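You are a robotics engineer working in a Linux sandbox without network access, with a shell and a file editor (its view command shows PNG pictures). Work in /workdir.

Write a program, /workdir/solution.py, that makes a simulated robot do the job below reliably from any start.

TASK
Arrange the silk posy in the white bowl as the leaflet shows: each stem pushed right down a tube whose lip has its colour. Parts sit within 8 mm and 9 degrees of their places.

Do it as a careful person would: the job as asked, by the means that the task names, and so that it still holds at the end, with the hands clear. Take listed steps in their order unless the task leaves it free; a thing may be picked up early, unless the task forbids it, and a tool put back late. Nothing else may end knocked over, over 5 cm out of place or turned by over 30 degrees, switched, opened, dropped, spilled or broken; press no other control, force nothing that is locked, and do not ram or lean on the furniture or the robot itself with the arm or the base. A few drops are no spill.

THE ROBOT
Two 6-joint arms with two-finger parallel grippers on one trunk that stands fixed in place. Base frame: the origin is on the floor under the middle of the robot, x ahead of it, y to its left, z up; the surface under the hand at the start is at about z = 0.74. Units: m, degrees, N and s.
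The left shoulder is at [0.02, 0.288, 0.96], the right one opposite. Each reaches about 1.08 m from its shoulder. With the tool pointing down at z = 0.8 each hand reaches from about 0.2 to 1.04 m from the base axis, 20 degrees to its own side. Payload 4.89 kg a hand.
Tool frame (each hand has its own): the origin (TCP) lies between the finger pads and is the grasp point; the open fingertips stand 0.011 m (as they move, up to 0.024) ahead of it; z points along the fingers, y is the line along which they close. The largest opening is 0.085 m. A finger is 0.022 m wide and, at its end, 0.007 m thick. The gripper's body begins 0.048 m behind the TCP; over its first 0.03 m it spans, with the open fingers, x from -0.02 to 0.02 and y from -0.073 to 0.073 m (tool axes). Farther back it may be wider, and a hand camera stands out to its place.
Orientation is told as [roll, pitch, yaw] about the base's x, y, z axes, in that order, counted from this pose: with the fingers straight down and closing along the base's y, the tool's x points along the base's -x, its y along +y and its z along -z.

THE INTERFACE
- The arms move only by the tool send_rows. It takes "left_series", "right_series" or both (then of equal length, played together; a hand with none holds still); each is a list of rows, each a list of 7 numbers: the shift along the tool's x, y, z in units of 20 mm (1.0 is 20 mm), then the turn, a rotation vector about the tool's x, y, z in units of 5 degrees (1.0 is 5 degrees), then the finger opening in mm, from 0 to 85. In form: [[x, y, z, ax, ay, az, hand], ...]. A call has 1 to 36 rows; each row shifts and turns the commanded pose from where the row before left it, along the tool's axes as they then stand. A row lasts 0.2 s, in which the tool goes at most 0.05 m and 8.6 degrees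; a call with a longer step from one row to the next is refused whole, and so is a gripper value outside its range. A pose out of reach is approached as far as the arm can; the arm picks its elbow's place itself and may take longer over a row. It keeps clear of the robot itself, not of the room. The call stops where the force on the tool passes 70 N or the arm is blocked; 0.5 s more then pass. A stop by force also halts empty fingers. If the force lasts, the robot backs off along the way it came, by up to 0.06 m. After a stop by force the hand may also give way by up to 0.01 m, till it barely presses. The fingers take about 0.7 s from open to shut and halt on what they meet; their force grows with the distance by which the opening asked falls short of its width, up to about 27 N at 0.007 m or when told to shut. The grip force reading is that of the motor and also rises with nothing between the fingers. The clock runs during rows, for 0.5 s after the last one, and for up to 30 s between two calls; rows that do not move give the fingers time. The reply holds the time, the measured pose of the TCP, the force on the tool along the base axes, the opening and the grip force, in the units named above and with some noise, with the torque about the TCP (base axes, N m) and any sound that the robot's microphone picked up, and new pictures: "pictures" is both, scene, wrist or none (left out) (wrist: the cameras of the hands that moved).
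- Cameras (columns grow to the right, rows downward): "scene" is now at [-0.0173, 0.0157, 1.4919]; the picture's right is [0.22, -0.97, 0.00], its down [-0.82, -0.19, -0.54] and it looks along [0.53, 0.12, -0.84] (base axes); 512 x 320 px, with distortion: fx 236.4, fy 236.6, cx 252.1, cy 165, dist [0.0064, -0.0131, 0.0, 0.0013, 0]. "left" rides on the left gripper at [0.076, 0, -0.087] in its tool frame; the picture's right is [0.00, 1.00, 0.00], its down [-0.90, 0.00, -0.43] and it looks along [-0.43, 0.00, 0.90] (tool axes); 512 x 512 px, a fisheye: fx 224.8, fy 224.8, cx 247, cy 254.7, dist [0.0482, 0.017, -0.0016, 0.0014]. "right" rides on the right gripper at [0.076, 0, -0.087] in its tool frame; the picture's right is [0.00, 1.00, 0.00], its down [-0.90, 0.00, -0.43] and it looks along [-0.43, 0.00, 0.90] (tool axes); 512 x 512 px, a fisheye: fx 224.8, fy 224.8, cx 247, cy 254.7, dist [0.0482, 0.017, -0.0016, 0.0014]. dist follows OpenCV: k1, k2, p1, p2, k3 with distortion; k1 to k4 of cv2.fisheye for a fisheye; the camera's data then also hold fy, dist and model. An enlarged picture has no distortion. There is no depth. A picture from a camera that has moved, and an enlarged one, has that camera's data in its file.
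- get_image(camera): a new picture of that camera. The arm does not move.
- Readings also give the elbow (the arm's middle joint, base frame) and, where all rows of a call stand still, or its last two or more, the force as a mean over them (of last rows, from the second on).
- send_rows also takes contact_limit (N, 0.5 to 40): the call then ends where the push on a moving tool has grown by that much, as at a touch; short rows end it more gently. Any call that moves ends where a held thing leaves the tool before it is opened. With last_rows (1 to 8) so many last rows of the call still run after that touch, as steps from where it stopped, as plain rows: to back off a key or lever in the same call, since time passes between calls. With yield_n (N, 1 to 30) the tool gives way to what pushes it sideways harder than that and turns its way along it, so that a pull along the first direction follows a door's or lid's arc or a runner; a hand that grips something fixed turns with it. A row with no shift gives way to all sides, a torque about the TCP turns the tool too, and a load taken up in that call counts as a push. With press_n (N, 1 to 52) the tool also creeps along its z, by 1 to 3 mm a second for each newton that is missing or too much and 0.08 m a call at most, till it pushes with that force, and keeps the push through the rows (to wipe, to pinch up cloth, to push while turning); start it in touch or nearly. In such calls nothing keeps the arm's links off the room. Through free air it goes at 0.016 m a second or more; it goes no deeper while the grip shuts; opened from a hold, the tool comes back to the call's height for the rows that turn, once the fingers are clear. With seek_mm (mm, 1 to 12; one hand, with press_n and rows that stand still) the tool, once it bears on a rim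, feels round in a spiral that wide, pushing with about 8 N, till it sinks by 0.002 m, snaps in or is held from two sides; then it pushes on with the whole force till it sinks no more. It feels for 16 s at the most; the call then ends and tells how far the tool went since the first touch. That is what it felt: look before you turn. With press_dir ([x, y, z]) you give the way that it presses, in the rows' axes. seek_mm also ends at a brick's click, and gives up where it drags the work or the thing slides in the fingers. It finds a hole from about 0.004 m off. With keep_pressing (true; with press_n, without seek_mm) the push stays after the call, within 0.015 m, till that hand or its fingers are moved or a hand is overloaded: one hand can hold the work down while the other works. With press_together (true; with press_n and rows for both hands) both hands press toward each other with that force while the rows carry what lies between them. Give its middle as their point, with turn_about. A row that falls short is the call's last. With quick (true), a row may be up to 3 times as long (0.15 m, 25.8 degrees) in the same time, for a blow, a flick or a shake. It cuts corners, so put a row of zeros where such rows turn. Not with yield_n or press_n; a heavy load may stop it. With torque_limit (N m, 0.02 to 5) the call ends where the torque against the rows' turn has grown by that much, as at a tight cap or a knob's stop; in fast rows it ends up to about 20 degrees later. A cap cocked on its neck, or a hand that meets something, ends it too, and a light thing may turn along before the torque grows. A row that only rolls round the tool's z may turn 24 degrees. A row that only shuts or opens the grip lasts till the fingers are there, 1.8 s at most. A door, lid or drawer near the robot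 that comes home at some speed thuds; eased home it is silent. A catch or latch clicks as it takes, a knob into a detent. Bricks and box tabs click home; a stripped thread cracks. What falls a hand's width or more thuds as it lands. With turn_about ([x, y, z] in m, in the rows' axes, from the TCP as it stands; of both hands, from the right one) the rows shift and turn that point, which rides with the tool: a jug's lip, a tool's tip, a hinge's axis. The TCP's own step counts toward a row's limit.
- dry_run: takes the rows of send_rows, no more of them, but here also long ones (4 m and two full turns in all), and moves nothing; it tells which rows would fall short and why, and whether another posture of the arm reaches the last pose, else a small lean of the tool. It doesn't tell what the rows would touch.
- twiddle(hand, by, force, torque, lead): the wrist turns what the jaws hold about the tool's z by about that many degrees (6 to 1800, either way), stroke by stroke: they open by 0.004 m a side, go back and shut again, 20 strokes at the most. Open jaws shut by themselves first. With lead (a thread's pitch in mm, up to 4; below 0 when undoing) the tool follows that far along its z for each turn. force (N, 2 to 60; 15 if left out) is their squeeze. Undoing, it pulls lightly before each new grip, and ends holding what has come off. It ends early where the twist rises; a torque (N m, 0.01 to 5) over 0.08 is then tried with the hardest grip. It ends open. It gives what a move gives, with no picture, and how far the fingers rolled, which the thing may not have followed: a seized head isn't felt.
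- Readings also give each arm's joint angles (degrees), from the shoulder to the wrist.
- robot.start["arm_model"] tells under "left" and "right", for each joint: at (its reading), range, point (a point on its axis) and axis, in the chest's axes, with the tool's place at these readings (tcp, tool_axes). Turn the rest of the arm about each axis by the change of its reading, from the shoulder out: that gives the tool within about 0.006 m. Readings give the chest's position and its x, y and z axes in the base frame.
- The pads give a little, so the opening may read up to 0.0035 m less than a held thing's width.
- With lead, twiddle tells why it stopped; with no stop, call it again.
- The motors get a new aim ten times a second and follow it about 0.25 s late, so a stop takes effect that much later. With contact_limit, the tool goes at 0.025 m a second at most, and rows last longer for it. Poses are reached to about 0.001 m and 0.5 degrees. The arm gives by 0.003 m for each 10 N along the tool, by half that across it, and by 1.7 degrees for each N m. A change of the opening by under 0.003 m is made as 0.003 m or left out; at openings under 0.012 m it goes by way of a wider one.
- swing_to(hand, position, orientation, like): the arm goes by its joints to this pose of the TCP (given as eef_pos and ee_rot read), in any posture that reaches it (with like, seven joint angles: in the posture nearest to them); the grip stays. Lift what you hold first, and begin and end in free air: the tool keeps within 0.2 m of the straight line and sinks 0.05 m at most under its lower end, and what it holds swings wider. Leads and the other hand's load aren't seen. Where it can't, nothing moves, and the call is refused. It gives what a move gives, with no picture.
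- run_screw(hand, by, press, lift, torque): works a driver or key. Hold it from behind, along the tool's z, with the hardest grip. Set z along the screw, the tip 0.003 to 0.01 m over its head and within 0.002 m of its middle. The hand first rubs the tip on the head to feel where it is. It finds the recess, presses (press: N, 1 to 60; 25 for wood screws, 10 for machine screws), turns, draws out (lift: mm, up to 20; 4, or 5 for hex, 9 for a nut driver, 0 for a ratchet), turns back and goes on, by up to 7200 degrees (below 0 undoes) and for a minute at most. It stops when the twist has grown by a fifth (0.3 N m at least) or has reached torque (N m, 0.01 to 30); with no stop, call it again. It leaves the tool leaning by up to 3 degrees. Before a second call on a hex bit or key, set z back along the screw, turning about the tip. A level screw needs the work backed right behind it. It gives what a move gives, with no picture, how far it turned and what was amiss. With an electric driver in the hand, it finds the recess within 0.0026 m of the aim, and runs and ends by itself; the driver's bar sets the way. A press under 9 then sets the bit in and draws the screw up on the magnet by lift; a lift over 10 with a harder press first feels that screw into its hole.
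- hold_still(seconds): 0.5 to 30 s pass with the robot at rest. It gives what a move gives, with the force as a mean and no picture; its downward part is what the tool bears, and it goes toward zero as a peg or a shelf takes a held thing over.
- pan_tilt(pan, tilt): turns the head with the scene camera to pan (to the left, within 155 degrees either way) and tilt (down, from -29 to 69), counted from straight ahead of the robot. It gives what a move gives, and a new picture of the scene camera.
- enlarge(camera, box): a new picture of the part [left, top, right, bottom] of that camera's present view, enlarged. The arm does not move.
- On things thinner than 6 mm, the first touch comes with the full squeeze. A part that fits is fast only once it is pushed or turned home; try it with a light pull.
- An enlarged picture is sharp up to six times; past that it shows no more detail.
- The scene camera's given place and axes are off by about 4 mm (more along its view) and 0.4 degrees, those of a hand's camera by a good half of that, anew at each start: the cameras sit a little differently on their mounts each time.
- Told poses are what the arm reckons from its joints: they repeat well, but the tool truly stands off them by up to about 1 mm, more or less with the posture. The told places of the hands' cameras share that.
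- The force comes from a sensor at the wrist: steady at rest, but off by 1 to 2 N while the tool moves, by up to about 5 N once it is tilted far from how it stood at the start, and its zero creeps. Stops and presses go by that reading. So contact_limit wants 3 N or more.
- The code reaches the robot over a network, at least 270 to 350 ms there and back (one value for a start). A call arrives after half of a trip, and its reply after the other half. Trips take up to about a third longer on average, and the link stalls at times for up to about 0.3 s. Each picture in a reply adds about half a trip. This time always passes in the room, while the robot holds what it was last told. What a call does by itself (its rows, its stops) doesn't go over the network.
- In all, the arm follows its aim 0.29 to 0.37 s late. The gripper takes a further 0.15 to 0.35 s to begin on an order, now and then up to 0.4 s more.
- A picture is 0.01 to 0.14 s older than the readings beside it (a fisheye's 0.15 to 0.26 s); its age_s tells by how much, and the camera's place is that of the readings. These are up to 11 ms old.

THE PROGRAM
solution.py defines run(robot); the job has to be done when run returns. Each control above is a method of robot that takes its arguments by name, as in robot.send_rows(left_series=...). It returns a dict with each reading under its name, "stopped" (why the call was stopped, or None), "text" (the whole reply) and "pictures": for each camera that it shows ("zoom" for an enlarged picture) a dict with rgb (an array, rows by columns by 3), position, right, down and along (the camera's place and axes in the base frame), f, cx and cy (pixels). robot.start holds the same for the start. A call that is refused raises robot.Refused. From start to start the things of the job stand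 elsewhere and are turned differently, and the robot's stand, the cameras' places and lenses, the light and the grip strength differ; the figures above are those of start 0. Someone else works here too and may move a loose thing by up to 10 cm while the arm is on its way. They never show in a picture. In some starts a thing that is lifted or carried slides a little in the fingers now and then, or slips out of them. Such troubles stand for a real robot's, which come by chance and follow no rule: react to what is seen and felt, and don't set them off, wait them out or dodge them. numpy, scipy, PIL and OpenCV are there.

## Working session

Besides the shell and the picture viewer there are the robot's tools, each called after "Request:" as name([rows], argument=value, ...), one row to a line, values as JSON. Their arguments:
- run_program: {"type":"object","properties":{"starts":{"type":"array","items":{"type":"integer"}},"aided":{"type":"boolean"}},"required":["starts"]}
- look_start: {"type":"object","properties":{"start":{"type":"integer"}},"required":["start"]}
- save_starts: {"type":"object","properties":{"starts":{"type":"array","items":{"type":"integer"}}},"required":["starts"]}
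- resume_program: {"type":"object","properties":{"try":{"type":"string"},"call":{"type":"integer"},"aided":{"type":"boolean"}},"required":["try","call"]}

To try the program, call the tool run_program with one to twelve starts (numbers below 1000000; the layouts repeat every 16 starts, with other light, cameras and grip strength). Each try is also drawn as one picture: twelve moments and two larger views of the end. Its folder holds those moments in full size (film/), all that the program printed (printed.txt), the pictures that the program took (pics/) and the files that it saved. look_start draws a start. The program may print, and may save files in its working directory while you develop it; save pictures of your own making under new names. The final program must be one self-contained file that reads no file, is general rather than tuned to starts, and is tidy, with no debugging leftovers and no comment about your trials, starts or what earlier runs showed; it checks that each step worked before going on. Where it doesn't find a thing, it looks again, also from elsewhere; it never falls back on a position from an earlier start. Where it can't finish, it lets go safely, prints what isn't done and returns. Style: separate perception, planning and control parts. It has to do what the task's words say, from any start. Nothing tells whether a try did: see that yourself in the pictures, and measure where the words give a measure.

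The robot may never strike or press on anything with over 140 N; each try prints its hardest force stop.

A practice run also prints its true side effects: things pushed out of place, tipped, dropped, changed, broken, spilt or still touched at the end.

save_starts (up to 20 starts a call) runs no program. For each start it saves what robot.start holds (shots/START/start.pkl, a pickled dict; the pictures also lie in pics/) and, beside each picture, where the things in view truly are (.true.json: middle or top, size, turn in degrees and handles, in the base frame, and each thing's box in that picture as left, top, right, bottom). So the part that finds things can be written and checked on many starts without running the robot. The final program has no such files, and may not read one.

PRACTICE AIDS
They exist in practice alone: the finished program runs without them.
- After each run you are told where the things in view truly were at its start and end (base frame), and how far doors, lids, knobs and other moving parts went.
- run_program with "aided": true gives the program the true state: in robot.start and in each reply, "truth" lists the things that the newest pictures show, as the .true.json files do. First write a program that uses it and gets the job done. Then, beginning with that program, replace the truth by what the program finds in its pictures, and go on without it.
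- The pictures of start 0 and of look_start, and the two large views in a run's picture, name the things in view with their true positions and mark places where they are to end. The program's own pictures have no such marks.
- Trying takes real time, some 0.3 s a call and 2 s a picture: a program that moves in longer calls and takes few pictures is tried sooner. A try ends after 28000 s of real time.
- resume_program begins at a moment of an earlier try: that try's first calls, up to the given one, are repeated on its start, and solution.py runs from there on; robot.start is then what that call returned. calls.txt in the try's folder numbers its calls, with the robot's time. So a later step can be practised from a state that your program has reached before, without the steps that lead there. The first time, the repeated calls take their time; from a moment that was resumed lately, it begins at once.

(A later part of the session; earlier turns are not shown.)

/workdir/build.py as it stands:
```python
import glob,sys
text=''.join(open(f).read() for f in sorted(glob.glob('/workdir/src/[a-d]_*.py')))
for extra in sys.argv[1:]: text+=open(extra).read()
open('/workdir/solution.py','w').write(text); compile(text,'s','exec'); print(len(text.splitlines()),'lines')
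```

```bash
cd /workdir && cat src/c_planning.py | tail -n +331
```

```text
    return pose(frame(stem.axis, np.cross(stem.axis, UP + 0.001 * X)), stem.tip)


def tool_poses(held, stem, rolls=ROLLS):
    """The poses of the tool, rolled about the stem, in which what it holds lies where the stem does."""
    rolled = frame_of(stem) @ pose(turn(UP, rolls[:, None]), np.zeros(3))
    return rolled @ np.linalg.inv(pose(frame(held.axis, Y), held.tip))


def grip_choices(kind):
    """All holds of a kind of stem, each with its opening and its cost."""
    for slant, spare in product((12, 20, 28, 38, 50, 60, 72, 82, 98, -20, -38, -60, -82, -98), (0.02, 0.009)):
        cost = abs(slant - kind.slant) / 12 + 1.5 * (spare < 0.02) + 3.5 * (kind is LEAF)
        yield head_hold(kind, slant), kind.width + spare, cost
    for depth, gap in product((0.013, 0.016, 0.0185, 0.0205, 0.022), (0.02, 0.014, 0.01)):
        cost = ((depth - 0.013) / 0.008) ** 2 + ((0.02 - gap) / 0.008) ** 2 + 3 * (depth > 0.021)
        if kind is LEAF and depth > 0.018:
            yield setting_hold(kind, depth), gap, cost - 0.4
        for place, slant in product(np.arange(kind.bare - 0.013, 0.008, -0.01), (58, 70, 82, 94, 106, -58, -70, -82, -94, -106)):
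            if (kind.head - place) * np.sin(np.radians(abs(slant))) > kind.width / 2 + 0.012:
                in_the_way = abs(slant) < 80 and not (slant == 70 and kind.head - place > 0.058)
                handy = ((place - kind.head + 0.06) / 0.025) ** 2 + 0.4 * (slant < 0) + 2.5 * in_the_way
                yield hold(kind, place, slant, depth), gap, cost + (3 + 0.3 * handy if kind is LEAF else handy)
    for place, slant in product((0.025, 0.045), (128, 140, -128, -140)):
        yield hold(kind, place, slant, 0.013), 0.02, 3.5


@cache
def grip_table(kind):
    """The tool's poses in a stem's own axes for all holds and rolls, with their openings and costs."""
    stem = Stem(kind, np.zeros(3), X)
    choices = [(tool_poses(held, stem), gap, cost) for held, gap, cost in grip_choices(kind)]
    lengthwise = tool_poses(hold(kind, kind.length - kind.span / 2, 81, 0.023), stem)
    for quarter, aside in product((90, -90), (0, 0.005, -0.005)):
        choices.append((lengthwise @ pose(turn(UP, quarter), aside * Y), kind.span + 0.016, AWKWARD + 1 + 200 * abs(aside)))
    poses, gaps, costs = zip(*choices)
    return np.linalg.inv(frame_of(stem)) @ np.vstack(poses), np.repeat(gaps, len(ROLLS)), np.repeat(costs, len(ROLLS))


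def plan_way_out(grip, fixed, loose):
    """The direction in which the stem comes away most freely and stays over the table, and the cost of that."""
    centres, radii = grip.stem.spheres()
    if grip.drags:
        steps, ways = np.linspace(0, DRAG, 10), heading(ROLLS[::2])
        costs = 3 * ramp(fixed.room_for_spheres(centres + DRAG * ways[:, None], radii, table=False), DRAG, 0)
    else:
        steps = np.concatenate([np.arange(0, 0.03, 0.003), np.linspace(0.03, LIFT, 12)])
        ways = np.array([grip.stem.axis] if grip.stem.is_upright else [UP] + [
            unit(UP + slope * heading(bearing)) for slope in (0.45, 1.1) for bearing in range(0, 360, 30)])
        costs = angle_between(ways, ways[0]) / 40
    inside = CELL * ndimage.distance_transform_edt(fixed.scene.table)[cell_of(grip.stem.head + steps[-1] * ways)]
    risks = (10 if grip.drags else 1.5) * ramp(inside, 0.07, 0)
    costs += risks - risks.min()

    def rubbing(index):
        shifts = steps[:, None] * ways[index]
        poses, total = shifted(grip.pose, shifts), 0
        for obstacles, weight in ((fixed, 2500), (loose, 1200)):
            for room in (obstacles.room_for_spheres(centres + shifts[:, None], radii),
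                         obstacles.room_for_hand(poses, grip.gap)):
                total += weight * max(min(room[0], 0.003) - room.min() - 0.0005, 0)
        return total + (np.inf if grip.arm.kinematics.slack(poses[-1]) < -2 else 0)

    index, total = cheapest(costs, lambda part: [rubbing(i) for i in part], 1)
    return ways[index or 0], total


def plan_grip(arm, stem, scene, neighbours, tubes=()):
    """The best grip of a loose stem among its neighbours, once those tubes are filled too; or None."""
    poses, gaps, costs = grip_table(stem.kind)
    poses = frame_of(stem) @ poses
    lowest = (poses[:, 2, 3] + 0.0245 * poses[:, 2, 2] - 0.011 * np.abs(poses[:, 2, 0])
              - (gaps / 2 + 0.007) * np.abs(poses[:, 2, 1]))
    keep = (tilt(poses) < np.where(np.abs(poses[:, :3, 1] @ stem.axis) > 0.5, 30, 55)) & (lowest > TABLE + 0.0005)
    poses, gaps = poses[keep], gaps[keep]
    costs = costs[keep] + arm.kinematics.strain(poses) + (tilt(poses) / 45) ** 2
    costs[arm.kinematics.slack(backed(poses, APPROACH)) < 0] = np.inf
    fixed = Obstacles(scene, scene.posy(tubes) + [other for other in neighbours if other.is_upright], parked_mate(arm))
    loose = Obstacles(scene, neighbours, solid=False)

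    def surcharge(part):
        result = np.zeros(len(part))
        for gap in set(gaps[part]):
            same = poses[part][gaps[part] == gap]
            firm, soft = fixed.room_for_arm(arm, same, gap, APPROACH), loose.room_for_hand(same, gap, APPROACH)
            result[gaps[part] == gap] = crowding(firm, 0.0005, 0.0035) + 800 * np.maximum(0.003 - soft, 0)
        return result

    index, cost = cheapest(costs, surcharge)
    if index is None:
        return None
    grip = Grip(arm, stem, poses[index], gaps[index])
    grip.away, leaving = plan_way_out(grip, fixed, loose)
    grip.cost = cost + leaving
    return grip if np.isfinite(grip.cost) else None


def plan_job(arms, scene):
    """The grip of the stem that is to be taken next, or None. That is one of the kind whose turn it
    is, unless another one has to be put out of the way first."""
    def best_grip(stem, alone=False, tubes=()):
        neighbours = [] if alone else [other for other in scene.loose if other is not stem]
        grips = [grip for arm in arms if (grip := plan_grip(arm, stem, scene, neighbours, tubes))]
        for grip in grips:
            keeps_it = kind is LEAF or is_ready(stem.moved(np.linalg.inv(grip.pose)))
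            grip.cost += 3 * (stem.kind is kind and (grip.arm if keeps_it else grip.arm.mate) not in able)
        return min(grips, key=lambda grip: grip.cost + length(stem.head - grip.arm.kinematics.base), default=None)

    def cost(grip):
        return grip.cost if grip else np.inf

    def gets_shut_in(stem):
        if length(stem.at(np.linspace(0, stem.kind.length, 5))[:, :2] - scene.bowl.centre[:2]).min() > 0.19:
            return False
        later = cost(best_grip(stem, True, scene.free_tubes(kind)))
        return later > AWKWARD and later > cost(best_grip(stem, True)) + 1.5

    def apart(a, b):
        return length(a.spheres()[0][:, None] - b.spheres()[0]).min()

    kind = scene.next_kind()
    able = [arm for arm in arms if plan_insertion(arm, setting_hold(kind), scene)]
    wanted = [stem for stem in scene.loose if gets_shut_in(stem)] or [s for s in scene.loose if s.kind is kind]
    best = min(map(best_grip, wanted), key=cost, default=None)
    if cost(best) > AWKWARD:
        hemmed = [stem for stem in wanted if cost(best_grip(stem, True)) < cost(best) - 2]
        for stem, other in sorted(product(hemmed, scene.loose), key=lambda pair: apart(*pair)):
            if other not in wanted and apart(stem, other) < 0.1 and cost(grip := best_grip(other)) < cost(best) - 2:
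                return grip
    return best


# ----- handing over, putting in and putting down -----------------------------

def over_bowl(start, ends, scene):
    """The share of each straight way from which a stem could fall on to the bowl."""
    return ramp(length((np.linspace(start, ends, 8) - scene.bowl.centre)[..., :2]), 0.2, 0.1).mean(0)


def plan_meeting(holder, scene):
    """Poses in which the holder shows its stem and the other hand looks at it from the side, or None.
    From there that hand can take the head, if the stem is to be handed over."""
    helper, held, kind = holder.mate, holder.held, holder.held.kind
    side = np.sign((holder if is_by_head(held) else helper).kinematics.base[1])
    view = hold(kind, kind.head - 0.06, 90, 0.02) if is_by_head(held) else head_hold(kind, 38)
    now, choices, costs = held.moved(holder.pose).head, [], []
    for x, y, z, lean, quarter in product((0.44, 0.52), np.arange(-0.18, 0.5, 0.06), (0.91, 0.97, 1.03), (35, 50), (90, -90)):
        head, axis = np.array([x, y, z]), turn(X, -side * lean) @ UP
        stem = Stem(kind, head - axis * kind.head, axis)
        poses = [tool_poses(held, stem), backed(tool_poses(view, stem, ROLLS + quarter), 0.09)]
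        if not is_ready(held):
            poses += [backed(poses[0], 0.09), tool_poses(setting_hold(kind), stem, ROLLS + quarter)]
        choices.append(np.stack(poses, 1))
        risk = ramp(length(stem.at(0.06)[:2] - scene.bowl.centre[:2]), 0.24, 0.12) + 2 * over_bowl(now, head, scene)
        far = ramp(max(length(head - arm.kinematics.base) for arm in (holder, helper)), 0.85, 1.05)
        costs.append(np.full(len(ROLLS), 2 * length(head - now) + 5 * z - 3 * x + 3 * risk + 2 * far))
    choices, costs, arms = np.vstack(choices), np.concatenate(costs), [holder, helper] * 2
    for arm, poses in zip(arms, np.swapaxes(choices, 0, 1)):
        costs += arm.kinematics.strain(poses) * 2 / choices.shape[1]
    obstacles = Obstacles(scene, scene.posy() + scene.loose)
    centres, radii = held.spheres()

    def between_arms(choice):
        """The room that the helper has beside the holder's links, and the holder beside the parked helper."""
        links = Obstacles(scene, body=[holder.kinematics.spheres(pose) for pose in choice[::2]], solid=False)
        return min(links.room_for_arm(helper, choice[1::2], WIDE).min(),
                   Obstacles(scene, body=body_of(holder, choice[0]), solid=False).room_for_arm(helper, choice[1], WIDE),
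                   parked.room_for_arm(holder, choice[0], holder.gap))

    def surcharge(part):
        rooms = [obstacles.room_for_arm(arm, poses, WIDE) for arm, poses in zip(arms, np.swapaxes(choices[part], 0, 1))]
        rooms.append(obstacles.room_for_spheres(carried(choices[part, 0], centres), radii))
        return crowding(np.min(rooms, 0), 0.015, 0.04) + crowding(np.array([*map(between_arms, choices[part])]), 0.008, 0.025)

    parked = Obstacles(scene, body=parked_mate(holder), solid=False)
    index, _ = cheapest(costs, surcharge, 20)
    return None if index is None else choices[index, :2]


def plan_take(giver, scene):
    """The other hand's grip on the head of the stem that the giver holds by the stick, or None."""
    taker, stem = giver.mate, giver.held.moved(giver.pose)
    kind, gap = stem.kind, stem.kind.width + 0.022
    poses = tool_poses(setting_hold(kind), stem)
    costs = (taker.kinematics.strain(poses) + taker.kinematics.strain(backed(poses, APPROACH))
             + (angle_between(poses[:, :3, 1], taker.pose[:3, 1]) / 30) ** 2)
    obstacles = Obstacles(scene, scene.posy() + scene.loose, body_of(giver, giver.pose))

    def surcharge(part):
        rooms = [obstacles.room_for_arm(taker, poses[part], opening, APPROACH) for opening in (gap, kind.width)]
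        return crowding(np.min(rooms, 0), 0.001, 0.006)

    index, _ = cheapest(costs, surcharge)
    return None if index is None else Grip(taker, stem, poses[index], gap)


def plan_insertion(arm, held, scene):
    """A free tube for a stem that is held like that, and the tool's roll about it there; or None.
    The tubes that are farthest from the other arm come first."""
    kind = held.kind
    obstacles, rolls, options = Obstacles(scene, scene.posy() + scene.loose, parked_mate(arm)), np.arange(0, 360, 5), []
    for tube in scene.free_tubes(kind):
        seated = scene.bowl.seated(tube)
        poses = tool_poses(held, seated, rolls)
        above = shifted(poses, seated.axis * (TUBE_DEPTH + HOVER))
        ends = [poses, above, shifted(above, UP * 0.04), backed(poses, APPROACH)]
        room = np.minimum(obstacles.room_for_arm(arm, poses, width_held(held) + RELEASE, APPROACH),
                          obstacles.room_for_arm(arm, above, width_held(held)))
        wraps = np.ptp([arm.kinematics.joints(end)[:, 5] for end in ends], axis=0) > 90
        lip = scene.bowl.tube(tube)[0]
        sight = np.linspace(lip, carried(above, CAMERA_PLACE[None])[:, 0], 25, axis=1)[:, 4:]
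        costs = (np.max([arm.kinematics.strain(end) for end in ends], 0) + crowding(room, 0.001, 0.008)
                 + (obstacles.room_for_spheres(sight, np.zeros(1)) < 0.002) - 12 * length(lip - arm.mate.kinematics.base))
        options += [(cost, tube, roll) for cost, roll in zip(costs[~wraps], rolls[~wraps]) if np.isfinite(cost)]
    return min(options)[1:] if options else None


def plan_put_down(arm, scene):
    """A pose in which the held stem lies at a free place of the table, or None."""
    held, kind = arm.held, arm.held.kind
    inside = ndimage.binary_erosion(scene.table, iterations=12)
    heads = np.repeat(CELLS[::8, ::8][inside[::8, ::8]], 12, 0) + UP * kind.width / 2
    rise = (kind.width / 2 - STICK_RADIUS) / kind.head
    axes = unit(heading(np.arange(len(heads)) * 30.0) + UP * rise)
    line = heads[:, None] - axes[:, None] * np.linspace(0, kind.head, 5)[:, None]
    now = held.moved(arm.pose).head
    costs = (3 * length(heads - now) + 3 * ramp(np.abs(heads[:, 1]), 0.3, 0.5) + 6 * over_bowl(now, heads, scene)
             + crowding(length(line - scene.bowl.centre).min(1), 0.17, 0.24)
             + np.where(inside[cell_of(line)].all(1), 0, np.inf))
    obstacles, chosen = Obstacles(scene, scene.posy(range(len(TUBES))) + scene.loose, parked_mate(arm)), {}

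    def surcharge(part):
        total = crowding(obstacles.room_for_spheres(line[part], np.zeros(1), table=False), 0.03, 0.07)
        for i, index in enumerate(part):
            if np.isfinite(total[i]):
                poses = tool_poses(held, Stem(kind, line[index, -1], axes[index]))
                poses = poses[tilt(poses) < tilt(poses).min() + 12]
                fingertips = carried(poses, hand_points(arm.gap + RELEASE))[..., 2].min(1)
                poses = shifted(poses, UP * np.maximum(TABLE + 0.004 - fingertips, 0.003)[:, None])
                cost = (arm.kinematics.strain(poses) + arm.kinematics.strain(shifted(poses, UP * APPROACH))
                        + crowding(obstacles.room_for_arm(arm, poses, arm.gap + RELEASE, APPROACH), 0.002, 0.004))
                total[i] += cost.min()
                chosen[index] = poses[cost.argmin()]
        return total

    return chosen.get(cheapest(costs, surcharge)[0])
```

```bash
cd /workdir && cat mock.py hook.py
```

```text
import dev
from dev import *
class Mock:
    class Refused(Exception): pass
    def __init__(s,n):
        s.start=pickle.load(open(f'/workdir/shots/{n}/start.pkl','rb')); s.rep={k:v for k,v in s.start.items() if k.startswith(('left','right'))}; s.t=0; s.n=0; s.gap={'left':.085,'right':.085}
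    def send_rows(s,**k):
        s.n+=1; side='left' if 'left_series' in k else 'right'; rows=np.array(k[side+'_series']); a=s.F.arms[side=='right']; P=a.pose.copy(); stopped=None
        assert len(rows)<=36 and length(rows[:,:3]).max()*.02<=.05 and length(rows[:,3:6]).max()*5<=8.6 and 0<=rows[0,6]<=85,rows
        for r in rows:
            P=P@pose(Rotation.from_rotvec(r[3:6]*5,degrees=True).as_matrix(),r[:3]*.02); s.t+=.2 if 'contact_limit' not in k else max(.2,length(r[:3])*.02/.025)
            if a.held and 'contact_limit' in k and min(length(a.held.moved(P).tip-s.F.scene.bowl.seated(i).tip) for i in range(17))<.001: stopped='touch'; break
            if 'contact_limit' in k and k['contact_limit']==3 and length(P[:3,3]-s.grip.pose[:3,3])<.0015: stopped='touch'; break
        s.t+=.8; s.rep[side+'_eef_pos']=P[:3,3].round(4); s.rep[side+'_ee_rot']=Rotation.from_matrix(P[:3,:3]@np.diag([-1,1,-1.])).as_euler('xyz',degrees=True).round(1)
        g=rows[0,6]/1000
        if g>0: s.gap[side]=g
        elif not a.held and s.gap[side]>0.005: s.gap[side]=.0044 if s.gap[side]<.021 else s.grip.stem.kind.width
        s.rep[side+'_finger_gap']=s.gap[side]; return dict(s.rep,stopped=stopped,t=s.t)
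    def hold_still(s,seconds): s.n+=1; s.t+=1; return dict(s.rep,stopped=None,t=s.t)
    def enlarge(s,camera,box):
        s.n+=1; s.t+=.5; assert 0<=min(box) and max(box)<=512,box
        a=s.F.arms[camera=='right']; R=a.pose[:3,:3]@CAMERA_AXES
        return dict(pictures=dict(zoom=dict(rgb=np.zeros((512,512,3),np.uint8),position=carried(a.pose,CAMERA_PLACE[None])[0],right=R[:,0],down=R[:,1],along=R[:,2],f=400,cx=256,cy=400)))
def go(n):
    m=Mock(n); F=m.F=Florist(m); sc,d=scene_of(n); t0=time.time(); first=[1]
    def stock():
        F.survey()
        if first: vars(F.scene).update(vars(sc)); F.calibrated=True; first.pop()
    F.take_stock=stock; old=F.reach
    def grip(g): m.grip=g; return old(g)
    F.reach=grip
    dev.measure_stem=lambda v,x,sc:x; dev.measure_held=lambda v,x:x; dev.refine_bowl=lambda v,b:b; dev.colour_cast=lambda p:np.zeros(2); dev.has_shifted=lambda *a:False; dev.is_seated=lambda *a:True
    r=F.arrange(); F.withdraw(); print(n,r,'filled',len(F.scene.filled),'robot t',round(m.t),'calls',m.n,'cpu',round(time.time()-t0))
if __name__=='__main__':
    for n in map(int,sys.argv[1:]): go(n)


# ---- dev hook ----
import pickle as _pk, time as _time, traceback as _tb, builtins as _bi
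_LOG = open('dev.txt', 'w', buffering=1); _EV = []; _S = dict(t=0, n=0, pic=None, truth=[], F=None)
def _log(*a): _bi.print(f"[{_S['n']:4d} {_S['t']:6.1f}]", *a, file=_LOG)
def print(*a): _log('PRINT', *a); _bi.print(f"[{_S['n']}]", *a)
def _st(x): return x and (KINDS.index(x.kind), x.tip.copy(), x.axis.copy(), x.score)
def _state(f):
    sc = f.scene
    return dict(bowl=sc.bowl and vars(sc.bowl).copy(), leaflet=sc.leaflet and vars(sc.leaflet).copy(), blocks=[vars(b).copy() for b in sc.blocks], loose=[_st(x) for x in sc.loose], filled=set(sc.filled),
                arms=[dict(pose=a.pose, opening=a.opening, asked=a.asked, held=_st(a.held), cam=vars(a.camera).copy()) for a in f.arms])
class _Robot:
    def __init__(s, r): s.r = r; s.start = r.start; s.Refused = r.Refused
    def __getattr__(s, k):
        def call(**kw):
            rep = getattr(s.r, k)(**kw); _S['n'] += 1; _S['t'] = rep.get('t', _S['t']); _S['rep'] = rep
            if rep.get('stopped') and 'as much as was asked' not in rep['stopped']: _log('   stop:', rep['stopped'][:200])
            for w in ('short', 'sound', 'microphone', 'thud'):
                if w in rep['text'][:rep['text'].find('truth')]: i = rep['text'].find(w); _log('   TEXT', rep['text'][max(0, i - 60):i + 160].replace('\n', ' ')); break
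            if k == 'enlarge': _S['truth'] = rep.get('truth', [])
            return rep
        return call
def _mm(v): return np.round(np.array(v) * 1000, 1).tolist()
def _hold(h):
    sl = np.degrees(np.arctan2(-h.axis[0], -h.axis[2])); pl = place_held(h)
    return f'pl {pl*1000:.1f} sl {sl:.1f} side {np.degrees(np.arcsin(h.axis[1])):.1f} at {_mm(h.at(pl))} score {h.score:.2f}'
def _true(x):
    c = x.at(x.kind.length / 2); ts = [np.array(t['centre']) - c for t in _S['truth'] if t['name'] == x.kind.name]
    e = min(ts, key=length, default=None)
    return '' if e is None or length(e) > .04 else f'truth-me {_mm(e)} along {e@x.axis*1000:.1f}'
def _wrap(cls, name, before=None, after=None):
    old = getattr(cls, name) if cls else globals()[name]
    def new(*a, **k):
        c = before(*a, **k) if before else None
        r = old(*a, **k)
        if after: after(r, c, *a, **k)
        return r
    setattr(cls, name, new) if cls else globals().__setitem__(name, new)
def _save(): _pk.dump(_EV, open('events.pkl', 'wb'))
def _ev(tag, **k): _EV.append(dict(tag=tag, n=_S['n'], state=_state(_S['F']), truth=_S['truth'], **k))
_wrap(Arm, 'follow', None, lambda r, c, a, p, **k: (not k and a.distance_to(p[-1]) > .004) and _log('  off goal', a.side, r, _mm(a.pose[:3, 3] - p[-1][:3, 3]), p[-1][:3, 3].round(2)))
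def _look(r, c, f, arm, *a): r.n = _S['n']; r.side = arm.side; _ev('look', side=arm.side)
_wrap(Florist, 'look', None, _look)
def _stock(r, c, f):
    sc = f.scene; _log('STOCK', np.round(list(vars(sc.bowl).values()), 4), 'blocks', len(sc.blocks), *[f'{x.kind.name[:4]} {x.score:.2f}' for x in sc.loose]); _ev('stock', table=sc.table, clutter=sc.clutter)
_wrap(Florist, 'take_stock', None, _stock)
_wrap(None, 'measure_stem', None, lambda r, c, v, x, sc: (_log('  stem', x.kind.name, x.head.round(3), 'NONE' if r is None else f'score {r.score:.2f} dtip {_mm(r.tip-x.tip)} dhead {_mm(r.head-x.head)} z {_mm([r.tip[2]-TABLE, r.head[2]-TABLE])} {_true(r)}'), _ev('stem', views=[w.n for w in v], before=_st(x), after=_st(r))))
_wrap(None, 'measure_held', None, lambda r, c, v, x: (_log('  held', 'NONE' if r is None else f'score {r.score:.2f} dtip {_mm(r.tip-x.tip)} dhead {_mm(r.head-x.head)} {_true(r)}'), _ev('held', views=[w.n for w in v], before=_st(x), after=_st(r))))
_wrap(Florist, 'measure_hold', None, lambda r, c, f, a: _log('  hold', a.side, _hold(a.held), 'gap', a.opening))
_wrap(Florist, 'grip', lambda f, g: _log('GRIP', g.arm.side, g.stem.kind.name, g.stem.head.round(3), _hold(g.stem.moved(np.linalg.inv(g.pose))), f'gap {g.gap} cost {g.cost:.1f} tilt {tilt(g.pose):.0f}'), lambda r, c, f, g: _log('  got', r, g.arm.opening))
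def _tipe(a, g):
    if not a.held: return ''
    e = a.load.tip - a.held.moved(g).tip; ax = a.load.axis; return f'tip off {length(np.cross(e, ax))*1000:.1f}'
_wrap(Arm, 'touches', None, lambda r, c, a, g, *x, **k: _log('  feel', a.side, r, f'left {a.distance_to(g)*1000:.1f}', _tipe(a, g), _S['rep'][a.side + '_contact_force'], a.opening))
_wrap(Arm, 'move', None, lambda r, c, a, g, *x: x == (0.003,) and _log('  pre', _tipe(a, g)))
_wrap(None, 'is_seated', None, lambda r, c, v, x: (r or _log('  NOT SEATED', x.kind.name, len(v), _true(x)), _ev('seated', views=[w.n for w in v], stem=_st(x), ok=r)))
_wrap(None, 'refine_bowl', None, lambda r, c, v, b: _log('  bowl', r and (_mm([r.x - b.x, r.y - b.y]), round(float(r.yaw - b.yaw), 1)), [len(sight_lips(w, r or b)) for w in v]))
_wrap(None, 'plan_insertion', None, lambda r, c, a, h, sc: a.held is h and _log('INSERT', a.side, r and (r[0], int(r[1]))))
_wrap(Florist, 'insert', None, lambda r, c, f, a: (_log('  inserted', r, len(f.scene.filled)), _ev('insert', ok=r), _save()))
_wrap(Florist, 'drag', lambda f, g: _log('DRAG', g.arm.side, g.stem.kind.name, g.stem.head.round(3), g.away.round(2), f'cost {g.cost:.1f} tilt {tilt(g.pose):.0f}'))
_wrap(Arm, 'feel_round', lambda a, d: a.load, lambda r, c, a, d: _log('  SEEK', _mm(a.load.tip - c.tip), f'sank {(a.load.tip - c.tip) @ d * 1000:.1f}'))
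_wrap(Arm, 'weigh', None, lambda r, c, a: _log('  weigh', round(r, 2)))
_wrap(Florist, 'put_down', lambda f, a: _log('PUT DOWN', a.side))
def run(robot):
    t0 = _time.time(); f = _S['F'] = Florist(_Robot(robot))
    try: _bi.print('done', f.arrange()); f.withdraw()
    except Exception: _log(_tb.format_exc()); _bi.print('CRASH', _tb.format_exc()[-300:])
    _ev('end'); _save(); _bi.print('filled', len(f.scene.filled), 't', _S['t'], 'real', round(_time.time() - t0), 'cpu', round(_time.process_time()), 'MB', __import__('resource').getrusage(0).ru_maxrss >> 10)
```

```bash
cd /workdir && cat src/b_vision.py
```

```text
# =============================================================================
# Perception
# =============================================================================

WOOD = np.array([0.28, -0.32])  # log red/green and log blue/green of the table in white light


def ramp(x, zero, one):
    return np.clip((x - zero) / (one - zero), 0, 1)


@dataclass
class Camera:
    """What has been learnt about one hand camera: its colour cast and its mounting error."""
    cast: np.ndarray = field(default_factory=lambda: np.zeros(2))
    shift: np.ndarray = field(default_factory=lambda: np.zeros(3))
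    twist: np.ndarray = field(default_factory=lambda: np.zeros(3))


class View:
    """An enlarged picture, as maps that tell how well each pixel fits each colour."""

    def __init__(self, picture, camera):
        self.camera = camera
        self.told_place = np.array(picture["position"], float)
        self.told_axes = np.array([picture[k] for k in ("right", "down", "along")], float).T
        self.focal, self.middle = picture["f"], np.array([picture["cx"], picture["cy"]])
        self.remount()
        smooth = cv2.GaussianBlur(picture["rgb"].astype(np.float32), (0, 0), 0.8)
        red, light, blue = cv2.split(np.log(smooth + 4))
        a, b = red - light - float(camera.cast[0]), blue - light - float(camera.cast[1])
        unclipped = ramp(smooth.max(-1), 245, 225)
        crimson = ramp(a - 1.2 * b, 0.65, 0.95) * ramp(a, 0.6, 0.9) * ramp(b, -0.35, -0.15)
        self.maps = dict(
            light=light, warm=a, cold=b, front=np.full_like(light, 2.0),
            green=ramp(-a - 0.35 * b, 0.04, 0.4) * unclipped,
            lime=ramp(-a, 0.2, 0.38),
            purple=ramp(np.minimum(b - 0.2, b - 0.8 * a), 0, 0.2),
            pink=ramp(a, 0.3, 0.42) * ramp(b, -0.03, 0.12) * ramp(b - 0.6 * a, 0.05, -0.05) * (1 - crimson),
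            red=crimson,
            cream=ramp(a, 0.17, 0.12) * np.maximum(
                ramp(a, -0.03, 0.01) * ramp(b, -0.04, -0.08) * ramp(b, -0.36, -0.26), 1 - unclipped),
            white=ramp(np.hypot(a, b), 0.18, 0.09) * ramp(light - float(np.median(light)), -0.3, 0.1),
            wood=ramp(a, 0.12, 0.18) * ramp(a, 0.55, 0.45) * ramp(b, -0.08, -0.16))
        self.maps["stick"] = cv2.GaussianBlur(cv2.dilate(self.maps["green"], np.ones((5, 5))), (0, 0), 1.5)

    def remount(self):
        self.place = self.told_place + self.told_axes @ self.camera.shift
        self.axes = self.told_axes @ Rotation.from_rotvec(self.camera.twist).as_matrix()

    def project(self, points):
        local = (points - self.place) @ self.axes
        return local[..., :2] * (self.focal / np.maximum(local[..., 2:], 1e-3)) + self.middle

    def shows(self, points, border=0):
        return np.all(np.abs(self.project(points) - 255.5) < 255.5 - border, -1)

    def sample(self, colour, points):
        """The map's value where the points appear; NaN outside the picture."""
        pixels = self.project(points).astype(np.float32).reshape(-1, 2)
        count = len(pixels)
        pixels = np.resize(pixels, (count // 512 + 1, 512, 2))
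        values = cv2.remap(self.maps[colour], pixels, None, cv2.INTER_LINEAR, borderValue=np.nan)
        return values.ravel()[:count].reshape(points.shape[:-1])

    def depth(self, points):
        return (points - self.place) @ self.axes[:, 2]

    def cover(self, corners, depth):
        """Notes that what lies deeper than that is hidden inside the outline of those corners."""
        mask = np.zeros((512, 512), np.uint8)
        cv2.fillConvexPoly(mask, cv2.convexHull(np.round(self.project(corners)).astype(np.int32)), 1)
        np.minimum(self.maps["front"], depth, out=self.maps["front"], where=mask > 0)

    def cover_with_hand(self, tool, gap):
        for box in hand_boxes(gap):
            corners = carried(tool, grid(*box.T).reshape(-1, 3))
            if self.depth(corners).min() > 0.02:
                self.cover(corners, self.depth(corners).min())

    def cover_with_heads(self, stems):
        around = heading(np.arange(0, 360, 30)) @ self.axes.T
        for centre, radius in zip(*spheres_of(stems)):
            if radius > 0.005 and self.depth(centre) > 0.04 and self.shows(centre, -60):
                self.cover(centre + around * (radius + 0.002), self.depth(centre) + 0.02)

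    def is_covered(self, points):
        return self.sample("front", points) < self.depth(points)

    def level_with(self, points, height):
        """Where the lines of sight to the points cross that height."""
        rays = points - self.place
        return self.place + rays * ((height - self.place[2]) / np.minimum(rays[..., 2:], -1e-6))


def pooled(values, default=0.0):
    """The mean over the views that have a value."""
    values = np.asarray(values)
    seen = np.isfinite(values).sum(0)
    return np.where(seen > 0, np.nansum(values, 0) / np.maximum(seen, 1), default)


def evidence(views, colour, points, default=0.0):
    return pooled([view.sample(colour, points) for view in views], default)


def colour_cast(pictures):
    """The colour cast of the camera that took these pictures, from the wood of the table."""
    views = [View(picture, Camera()) for picture in pictures]
    table = grid(np.arange(0.36, 0.72, 0.005), np.arange(-0.38, 0.68, 0.005), [TABLE])
    return np.array([np.nanmedian([view.sample(tint, table) for view in views]) for tint in ("warm", "cold")]) - WOOD


def maximise(score, start, spread, rounds=10, samples=150):
    """Cross-entropy search: the best parameters near the start, and their score."""
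    mean, cover = np.array(start, float), np.diag(np.square(spread))
    for _ in range(rounds):
        trials = RANDOM.multivariate_normal(mean, cover, samples, method="cholesky")
        best = trials[np.argsort(-score(trials))[:samples // 8]]
        cover = 0.25 * cover + 0.75 * (best - mean).T @ (best - mean) / len(best)
        mean = best.mean(0)
    return mean, float(score(mean[None])[0])


def placed_points(poses, points):
    """The points (in a thing's own axes) for each row x, y, yaw of the poses."""
    along, across = heading(poses[:, 2])[:, None], heading(poses[:, 2] + 90)[:, None]
    origin = np.column_stack([poses[:, :2], np.zeros(len(poses))])[:, None]
    return origin + points[:, :1] * along + points[:, 1:2] * across + points[:, 2:] * UP


# ----- the bowl --------------------------------------------------------------

def search_bowl(views):
    """The bowl's rough place, from its white rim round green foam and then from its lips."""
    step = 0.003
    cells = grid(np.arange(0.25, 0.9, step), np.arange(-0.45, 0.75, step), [BOWL_RIM])[:, :, 0]
    radius = length(grid(np.arange(-30, 31), np.arange(-30, 31))) * step
    rim, foam = np.abs(radius - 0.078) < 0.003, radius < 0.07
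    fit = (cv2.filter2D(evidence(views, "white", cells), -1, rim / rim.sum())
           * cv2.filter2D(evidence(views, "green", cells), -1, foam / foam.sum()))
    x, y, _ = cells.reshape(-1, 3)[fit.argmax()]
    upright = Bowl(0, 0, 0)
    rings = {kind.lip: np.vstack([upright.tube(i)[0] + 0.005 * heading(np.arange(0, 360, 60))
                                  for i, (k, _) in enumerate(TUBES) if k is kind]) for kind in KINDS}

    def score(poses):
        return sum(evidence(views, lip, placed_points(poses, ring)).mean(1) for lip, ring in rings.items())

    near = np.arange(-0.009, 0.01, 0.003)
    poses = grid(x + near, y + near, np.arange(-45, 45, 3)).reshape(-1, 3)
    return Bowl(*maximise(score, poses[score(poses).argmax()], [0.002, 0.002, 2], 5, 80)[0])


def sight_lips(view, bowl):
    """For each lip that shows clearly: its tube, and the ray to its middle in the camera's axes."""
    shifts = grid(*[np.arange(-0.005, 0.0051, 0.0005)] * 2).reshape(-1, 2)
    around = heading(np.arange(0, 360, 22.5))[:, :2]
    sightings = []
    for index, (kind, _) in enumerate(TUBES):
        top, axis = bowl.tube(index)
        middle = top - axis * LIP_HEIGHT / 2
        if not view.shows(middle, 15) or view.is_covered(middle):
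            continue
        plane = frame(middle - view.place, view.axes[:, 0])[:, :2].T
        outward = around @ plane
        rise = (outward @ axis)[:, None]
        outline = middle + LIP_RADIUS * unit(outward - rise * axis) + np.sign(rise) * axis * LIP_HEIGHT / 2
        outline = outline + (shifts @ plane)[:, None]
        fit = np.nan_to_num(view.sample(kind.lip, outline - 0.001 * outward)
                            - view.sample(kind.lip, outline + 0.001 * outward)).mean(1)
        if fit.max() > 0.4:
            weight = np.maximum(fit - 0.75 * fit.max(), 0)
            seen = middle + weight @ shifts @ plane / weight.sum()
            sightings.append((view, index, unit((seen - view.place) @ view.axes)))
    return sightings


def lip_misses(sightings, bowl):
    """By how many millimetres each ray misses its lip."""
    middles = bowl.lips()
    local = np.array([(middles[index] - view.place) @ view.axes for view, index, _ in sightings])
    return 1000 * np.cross(local, np.array([ray for _, _, ray in sightings]))


def refine_bowl(views, bowl):
    """The bowl fitted to the lips near where they are expected, or None if they are not there."""
    expected = np.array([bowl.x, bowl.y, bowl.yaw])

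    def misses(values):
        return np.append(lip_misses(sightings, Bowl(*values)), 0.2 * (values - expected) * [1000, 1000, 1])

    for _ in range(2):
        sightings = [s for view in views for s in sight_lips(view, bowl)]
        if len(sightings) < 2:
            return None
        bowl = Bowl(*least_squares(misses, expected, x_scale=[0.001, 0.001, 1], loss="soft_l1", f_scale=0.3).x)
    agree = length(lip_misses(sightings, bowl)) < 1.2
    return bowl if agree.sum() >= 2 and agree.mean() >= 0.5 else None


def calibrate(views, cameras, bowl):
    """Finds the mounting errors of the cameras together with the bowl's place, which it returns."""
    likely = np.repeat([0.003, np.radians(0.3)], 3)

    def misses(values):
        for camera, error in zip(cameras, values[3:].reshape(-1, 6) * likely):
            camera.shift, camera.twist = error[:3], error[3:]
        for view in views:
            view.remount()
        return np.concatenate([lip_misses(sightings, Bowl(*values[:3])).ravel(), 0.5 * values[3:]])

    values = np.concatenate([[bowl.x, bowl.y, bowl.yaw], np.zeros(6 * len(cameras))])
    for _ in range(3):
        sightings = [s for view in views for s in sight_lips(view, Bowl(*values[:3]))]
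        if len(sightings) < len(TUBES):
            return None
        values = least_squares(misses, values, x_scale="jac", loss="soft_l1", f_scale=0.7).x
        misses(values)
    return Bowl(*values[:3])


# ----- the blocks and the leaflet --------------------------------------------

CELL = 0.004
CELLS = grid(np.arange(0.16, 0.96, CELL), np.arange(-0.56, 0.84, CELL), [TABLE])[:, :, 0]


def search_rectangles(image, half, count):
    """The poses of the rectangles of that size that stand out most brightly in an image over CELLS."""
    reach = np.arange(-60, 61) * CELL
    yaws, fits = np.arange(-45, 45, 3), []
    for yaw in yaws:
        edge = np.max(np.abs(grid(reach, reach) @ turn(UP, yaw)[:2, :2]) - half, -1)
        inside, outside = np.abs(edge + 0.007) < 0.005, np.abs(edge - 0.007) < 0.005
        fits.append(cv2.filter2D(image, -1, inside / inside.sum() - outside / outside.sum()))
    fits, poses = np.array(fits), []
    for _ in range(count):
        k, i, j = np.unravel_index(fits.argmax(), fits.shape)
        poses.append(np.array([*CELLS[i, j, :2], yaws[k]]))
        fits[:, length(CELLS - CELLS[i, j]) < 2 * min(half)] = -np.inf
    return poses


def edge_fit(views, colour, poses, inside, outside):
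    """For each pose, the share of an outline across which the colour's map steps down."""
    inside, outside = placed_points(poses, inside), placed_points(poses, outside)
    steps = [np.clip((view.sample(colour, inside) - view.sample(colour, outside)) / 0.3, -0.3, 1) for view in views]
    return pooled(steps).mean(1)


def block_fit(views, poses):
    side = grid([1.0], np.linspace(-0.9, 0.9, 12), [0.0]).reshape(-1, 3)
    square = np.vstack([side @ turn(UP, a) for a in (0, 90, 180, 270)])
    return edge_fit(views, "light", poses, *[square * (BLOCK_HALF + d) + UP * BLOCK_TOP for d in (-0.002, 0.002)])


def find_blocks(views):
    cells = CELLS + UP * (BLOCK_TOP - TABLE)
    image = evidence(views, "light", cells, 4.0)
    wood = ndimage.uniform_filter(evidence(views, "wood", cells), 45)
    blocks = []
    for pose in search_rectangles(image, (BLOCK_HALF, BLOCK_HALF), 8):
        pose, fit = maximise(lambda poses: block_fit(views, poses), pose, [0.003, 0.003, 2], 8, 80)
        if fit > 0.65 and wood[cell_of(pose)] > 0.4:
            blocks.append(Placed(*pose))
    return blocks


def cell_of(points):
    index = np.round((points[..., :2] - CELLS[0, 0, :2]) / CELL).astype(int)
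    return tuple(np.moveaxis(np.clip(index, 0, np.array(CELLS.shape[:2]) - 1), -1, 0))


def find_leaflet(views):
    slope = np.cross(Y, LEAFLET_FACE)

    def outline(inset):
        half = LEAFLET_WIDTH / 2 - inset
        foot = [slope * inset + Y * half * t for t in np.linspace(-0.98, 0.98, 20)]
        sides = [slope * t + Y * half * side for side in (-1, 1) for t in np.linspace(0.01, 0.08, 6)]
        return np.array(foot + sides) + UP * TABLE

    paper = evidence(views, "white", CELLS) * (CELLS[..., 0] > 0.5)
    pose = search_rectangles(paper, (0.06, LEAFLET_WIDTH / 2), 1)[0]
    pose[:2] -= 0.06 * heading(pose[2])[:2]
    for inset, spread in ((0.012, [0.02, 0.02, 4]), (0.004, [0.005, 0.008, 1])):
        inside, outside = outline(inset), outline(-inset)
        pose, fit = maximise(lambda poses: edge_fit(views, "white", poses, inside, outside), pose, spread)
    return Placed(*pose) if fit > 0.5 else None


# ----- the stems -------------------------------------------------------------

def hidden(view, points, scene):
    """Whether something hides the points or, for points on the table, the bowl or the leaflet is behind them."""
    result = view.is_covered(points)
    if scene is None:
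        return result
    result |= length((view.level_with(points, BOWL_RIM) - scene.bowl.centre)[..., :2]) < BOWL_RADIUS + 0.002
    if scene.leaflet:
        eye = scene.leaflet.local(view.place)
        rays = scene.leaflet.local(points) - eye
        hit = eye - rays * (eye @ LEAFLET_FACE / np.minimum(rays @ LEAFLET_FACE, -1e-6))[..., None]
        result |= (np.abs(hit[..., 1]) < LEAFLET_WIDTH / 2 + 0.003) & (hit[..., 2] > -0.002)
    low = points[..., 2] < BLOCK_TOP
    at_top = view.level_with(points[low], BLOCK_TOP)
    for block in scene.blocks:
        result[low] |= np.abs(block.local(at_top)[:, :2]).max(-1) < BLOCK_HALF
    return result


class Template:
    """Probes in and round a stem's image: each has a place on the stem and offsets across and along
    that image. The stick and its tip ought to be green, the head of its own colour, and the probes
    just outside of them not."""
    WEIGHTS = np.array([0.5, -0.45, 0.12, -0.12, 0.38, -0.2])
    STICK_FIRST = WEIGHTS * [1, 1, 1, 1, 0.25, 0.25]
    UNSEEN = np.array([0.3, 0.3, 0.7, 0.1, 0.3, 0.3])
    HEAD = 4  # the group of the probes on the head

    def __init__(self, kind):
        def row(places, across=(0.0,)):
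            return grid(places, across, [0.0]).reshape(-1, 3)

        def ring(radius, bearings):
            return np.column_stack([np.full(len(bearings), kind.head), radius * heading(bearings)[:, [1, 0]]])

        stick, end = np.linspace(0.004, kind.bare, 12), np.array([0.001, 0.0025, 0.005])
        groups = [row(stick, [-0.0015, 0.0015]), row(stick, [-0.0035, 0.0035]), row(end), row(-end)]
        if kind is LEAF:
            groups += [row(np.linspace(0.078, 0.108, 5), [-0.007, 0, 0.007]), ring(0.031, np.arange(-120, 121, 30))]
        elif kind is LAVENDER:
            groups += [row(np.linspace(0.073, 0.116, 6), [-0.003, 0.003]),
                       np.vstack([row([0.085, 0.105], [-0.011, 0.011]),
                                  grid([0.073], [-0.002, 0.002], [-0.008]).reshape(-1, 3),
                                  grid([0.116], [-0.002, 0.002], [0.008]).reshape(-1, 3)])]
        else:
            groups += [ring(0.011, np.arange(0, 360, 40)), ring(kind.width / 2 + 0.003, np.arange(0, 360, 30))]
        self.kind, self.probes = kind, np.vstack(groups)
        self.member = np.repeat(np.eye(len(groups)), [len(group) for group in groups], 0)
        self.on_stick = self.member[:, :self.HEAD].any(1)

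    def points(self, view, tips, axes):
        sight = unit(tips + axes * self.kind.length / 2 - view.place)
        across = unit(np.cross(axes, sight))
        return tips[:, None] + self.probes @ np.stack([axes, across, np.cross(sight, across)], 1)

    def usable(self, view, stem, scene):
        """The probes that neither the scene nor the stem's own head hides."""
        points = self.points(view, stem.tip[None], stem.axis[None])[0]
        beside_head = length(np.cross(stem.head - view.place, unit(points - view.place))) > 0.5 * self.kind.width
        return (beside_head | ~self.on_stick) & ~hidden(view, points, scene)

    def fit(self, views, usable, tips, axes):
        """For each stem, the mean evidence in each group of probes."""
        doubt = 0.15 * self.member.sum(0)
        total, count, split = np.tile(doubt * self.UNSEEN, (len(tips), 1)), doubt, self.on_stick.sum()
        for view, mask in zip(views, usable):
            points = self.points(view, tips, axes)
            values = np.hstack([view.sample("green", points[:, :split]), view.sample(self.kind.colour, points[:, split:])])
            seen = np.isfinite(values) & mask
            total, count = total + np.where(seen, values, 0) @ self.member, count + seen @ self.member
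        return total / count


TEMPLATES = {kind: Template(kind) for kind in KINDS}


def refine_stem(views, stem, scene=None, spread=0.003, rounds=10, weights=Template.WEIGHTS):
    """The stem moved to where it fits the views best."""
    template = TEMPLATES[stem.kind]
    views = [view for view in views if view.shows(stem.at(np.array([0, 0.5, 1]) * stem.kind.length)).any()]
    usable = [template.usable(view, stem, scene) for view in views]
    heights, in_hole = (-np.inf, np.inf), scene and stem.is_upright and scene.is_at_block(stem.at(0.035), -0.008)
    if in_hole:
        heights = (HOLE_BOTTOM, HOLE_BOTTOM)
    elif scene and scene.table[cell_of(stem.tip)]:
        heights = (TABLE, TABLE) if stem.is_upright else (TABLE + STICK_RADIUS, np.inf)
    sideways = frame(stem.axis, np.roll(stem.axis, 1) + [0.1, 0.2, -0.3]).T

    def poses(shifts):
        tips = stem.tip + shifts[:, :3] @ sideways
        tips[:, 2] = np.clip(tips[:, 2], *heights)
        heads = tips + UP if in_hole else stem.head + shifts[:, [3, 4, 2]] @ sideways
        return tips, unit(heads - tips)

    def fits(shifts):
        return template.fit(views, usable, *poses(shifts))

    best = maximise(lambda shifts: fits(shifts) @ weights, np.zeros(5), np.full(5, spread), rounds, 120)[0][None]
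    tips, axes = poses(best)
    return Stem(stem.kind, tips[0], axes[0], float(fits(best)[0] @ Template.WEIGHTS))


def measure_stem(views, stem, scene):
    """A loose stem as it lies near where it is expected, or None."""
    tries = [refine_stem(views, stem, scene, spread) for spread in (0.003, 0.006, 0.012)]
    if max(each.score for each in tries) < 0.62:
        others = [other for other in scene.loose if other is not stem] + scene.posy()
        nearby = find_stems(views, scene, length(CELLS - stem.head * [1, 1, 0] - TABLE * UP) < 0.08, [stem.kind])
        tries += [each for each in nearby if not is_ghost(views, each, others)]
    best = max(tries, key=lambda each: each.score - 2 * length(each.head - stem.head))
    best = refine_stem(views, best, scene, 0.0015, 10, Template.STICK_FIRST)
    return best if best.score > 0.38 else None


def measure_held(views, stem):
    """A stem in a hand as it is near where it is expected, or None."""
    tries = [refine_stem(views, stem, None, spread, 12, Template.STICK_FIRST) for spread in (0.002, 0.005, 0.012)]
    best = max(tries, key=lambda each: each.score - 2 * length(each.head - stem.head))
    best = refine_stem(views, best, None, 0.0015, 12, Template.STICK_FIRST)
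    return best if best.score > 0.3 else None


def is_seated(views, stem):
    """Whether the views show the head of such a stem in that place."""
    template = TEMPLATES[stem.kind]
    usable = [template.usable(view, stem, None) for view in views]
    return template.fit(views, usable, stem.tip[None], stem.axis[None])[0, Template.HEAD] > 0.5


def find_table(views):
    """The cells of the table top."""
    wood = evidence(views, "wood", CELLS) > 0.5
    rows, columns = (ndimage.binary_fill_holes(wood.mean(axis) > 0.6 * wood.mean(axis).max()) for axis in (1, 0))
    return np.outer(rows, columns)


def find_clutter(views, scene):
    """Places at the back of the table where something bigger than a flower stands."""
    behind = ndimage.binary_erosion(scene.table.any(0), iterations=5) & (CELLS[..., 0] > scene.bowl.x + 0.16)
    if scene.leaflet:
        behind &= np.abs(scene.leaflet.local(CELLS)[..., 1]) > LEAFLET_WIDTH / 2 + 0.06
    covered = behind & (evidence(views, "wood", CELLS, 1.0) < 0.25)
    return CELLS[::5, ::5][ndimage.binary_opening(covered, np.ones((9, 13)), border_value=1)[::5, ::5]]


def head_candidates(views, scene, region, kinds):
    """Kinds and places that have the head's colour, over the head's size, in all views."""
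    heights = np.arange(0.75, 0.89, 0.01)
    points = CELLS[region] + UP * (heights[:, None, None] - TABLE)
    clear = [view.shows(points) for view in views]
    for view, mask in zip(views, clear):
        mask[mask] = ~hidden(view, points[mask], scene)
    seen = np.sum(clear, 0)
    for kind in kinds:
        total = np.zeros(seen.shape)
        for view, mask in zip(views, clear):
            total[mask] += np.nan_to_num(view.sample(kind.colour, points[mask]))
        volume = np.zeros((len(heights), *region.shape))
        volume[:, region] = total / (seen + 0.5)
        size = 2 * int(0.3 * kind.width / CELL) + 1
        volume = ndimage.uniform_filter(volume, (1, size, size)) - 0.7 * ndimage.uniform_filter(volume, (1, 21, 21))
        for _ in range(3 * kind.count + 3):
            k, i, j = np.unravel_index(volume.argmax(), volume.shape)
            if volume[k, i, j] < 0.3:
                break
            yield kind, CELLS[i, j] + UP * (heights[k] - TABLE)
            volume[max(k - 3, 0):k + 4, length(CELLS - CELLS[i, j]) < 0.02] = 0


def stems_from_head(views, kind, head, scene):
    """The stems that fit best with their head near that place."""
    rise = np.linspace(-1, 1, 4000)
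    axes = heading(np.arange(len(rise)) * 137.508) * np.sqrt(1 - rise ** 2)[:, None] + UP * rise[:, None]
    axes = axes[head[2] - rise * kind.head > TABLE - 0.03]
    points = head - axes[:, None] * (kind.head - np.linspace(0.005, kind.bare, 8))[:, None]
    fit = pooled([np.where(hidden(view, points, scene), np.nan, view.sample("stick", points)) for view in views], 0.3).mean(1)
    guesses = []
    while len(guesses) < 3 and fit.max() > 0.4:
        axis = axes[fit.argmax()]
        guesses.append(Stem(kind, head - axis * kind.head, axis))
        fit[angle_between(axes, axis) < 25] = 0
    if head[2] > TABLE + 0.6 * kind.head:
        guesses.append(Stem(kind, np.append(head[:2], HOLE_BOTTOM), UP))
    return [refine_stem(views, guess, scene, 0.004, 7) for guess in guesses]


def is_supported(stem, scene):
    """Whether a stem can rest like that: it stands at a block, or its lower end is on something."""
    if stem.is_upright:
        return scene.is_at_block(stem.tip, 0.015)
    return TABLE - 0.03 < min(stem.tip[2], stem.head[2] - stem.kind.width / 2) < BLOCK_TOP + 0.015


def is_ghost(views, stem, others):
    """Whether nearly all of the stem's image belongs to the other stems."""
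    if not others:
        return False
    centres, radii = spheres_of(others)
    points = stem.at(np.linspace(0, stem.kind.length, 20))
    taken = []
    for view in views:
        miss = length(np.cross((centres - view.place)[:, None], unit(points - view.place)))
        taken.append(np.where(view.shows(points), np.any(miss < radii[:, None] + 0.002, 0), np.nan))
    return pooled(taken, 1).mean() > 0.7 or any(length(stem.head - other.head) < 0.012 for other in others)


def find_stems(views, scene, region, kinds=KINDS):
    """The loose stems over that region of the table, the clearest first."""
    found = []
    for kind, head in head_candidates(views, scene, region, kinds):
        found += stems_from_head([view for view in views if view.shows(head)], kind, head, scene)
    found = [refine_stem(views, stem, scene, 0.002) for stem in found if stem.score > 0.3]
    stems = []
    for stem in sorted(found, key=lambda stem: -stem.score):
        if stem.score > 0.3 and is_supported(stem, scene) and not is_ghost(views, stem, stems + scene.posy()):
            stems.append(stem)
    return stems
```

```bash
cd /workdir && export OMP_NUM_THREADS=1 && sed -i "/k\['contact_limit'\]==3/d" mock.py && (timeout 560 python3 mock.py 12 > o1.txt 2>&1 & timeout 560 python3 mock.py 15 > o2.txt 2>&1; wait); tail -n 8 o1.txt o2.txt
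```

```text
==> o1.txt <==
12 True filled 17 robot t 1491 calls 745 cpu 37

==> o2.txt <==
15 True filled 17 robot t 1357 calls 661 cpu 32
```

```bash
cd /workdir && cp -r src src_v4 && python3 build.py hook.py
```

```text
1880 lines
```

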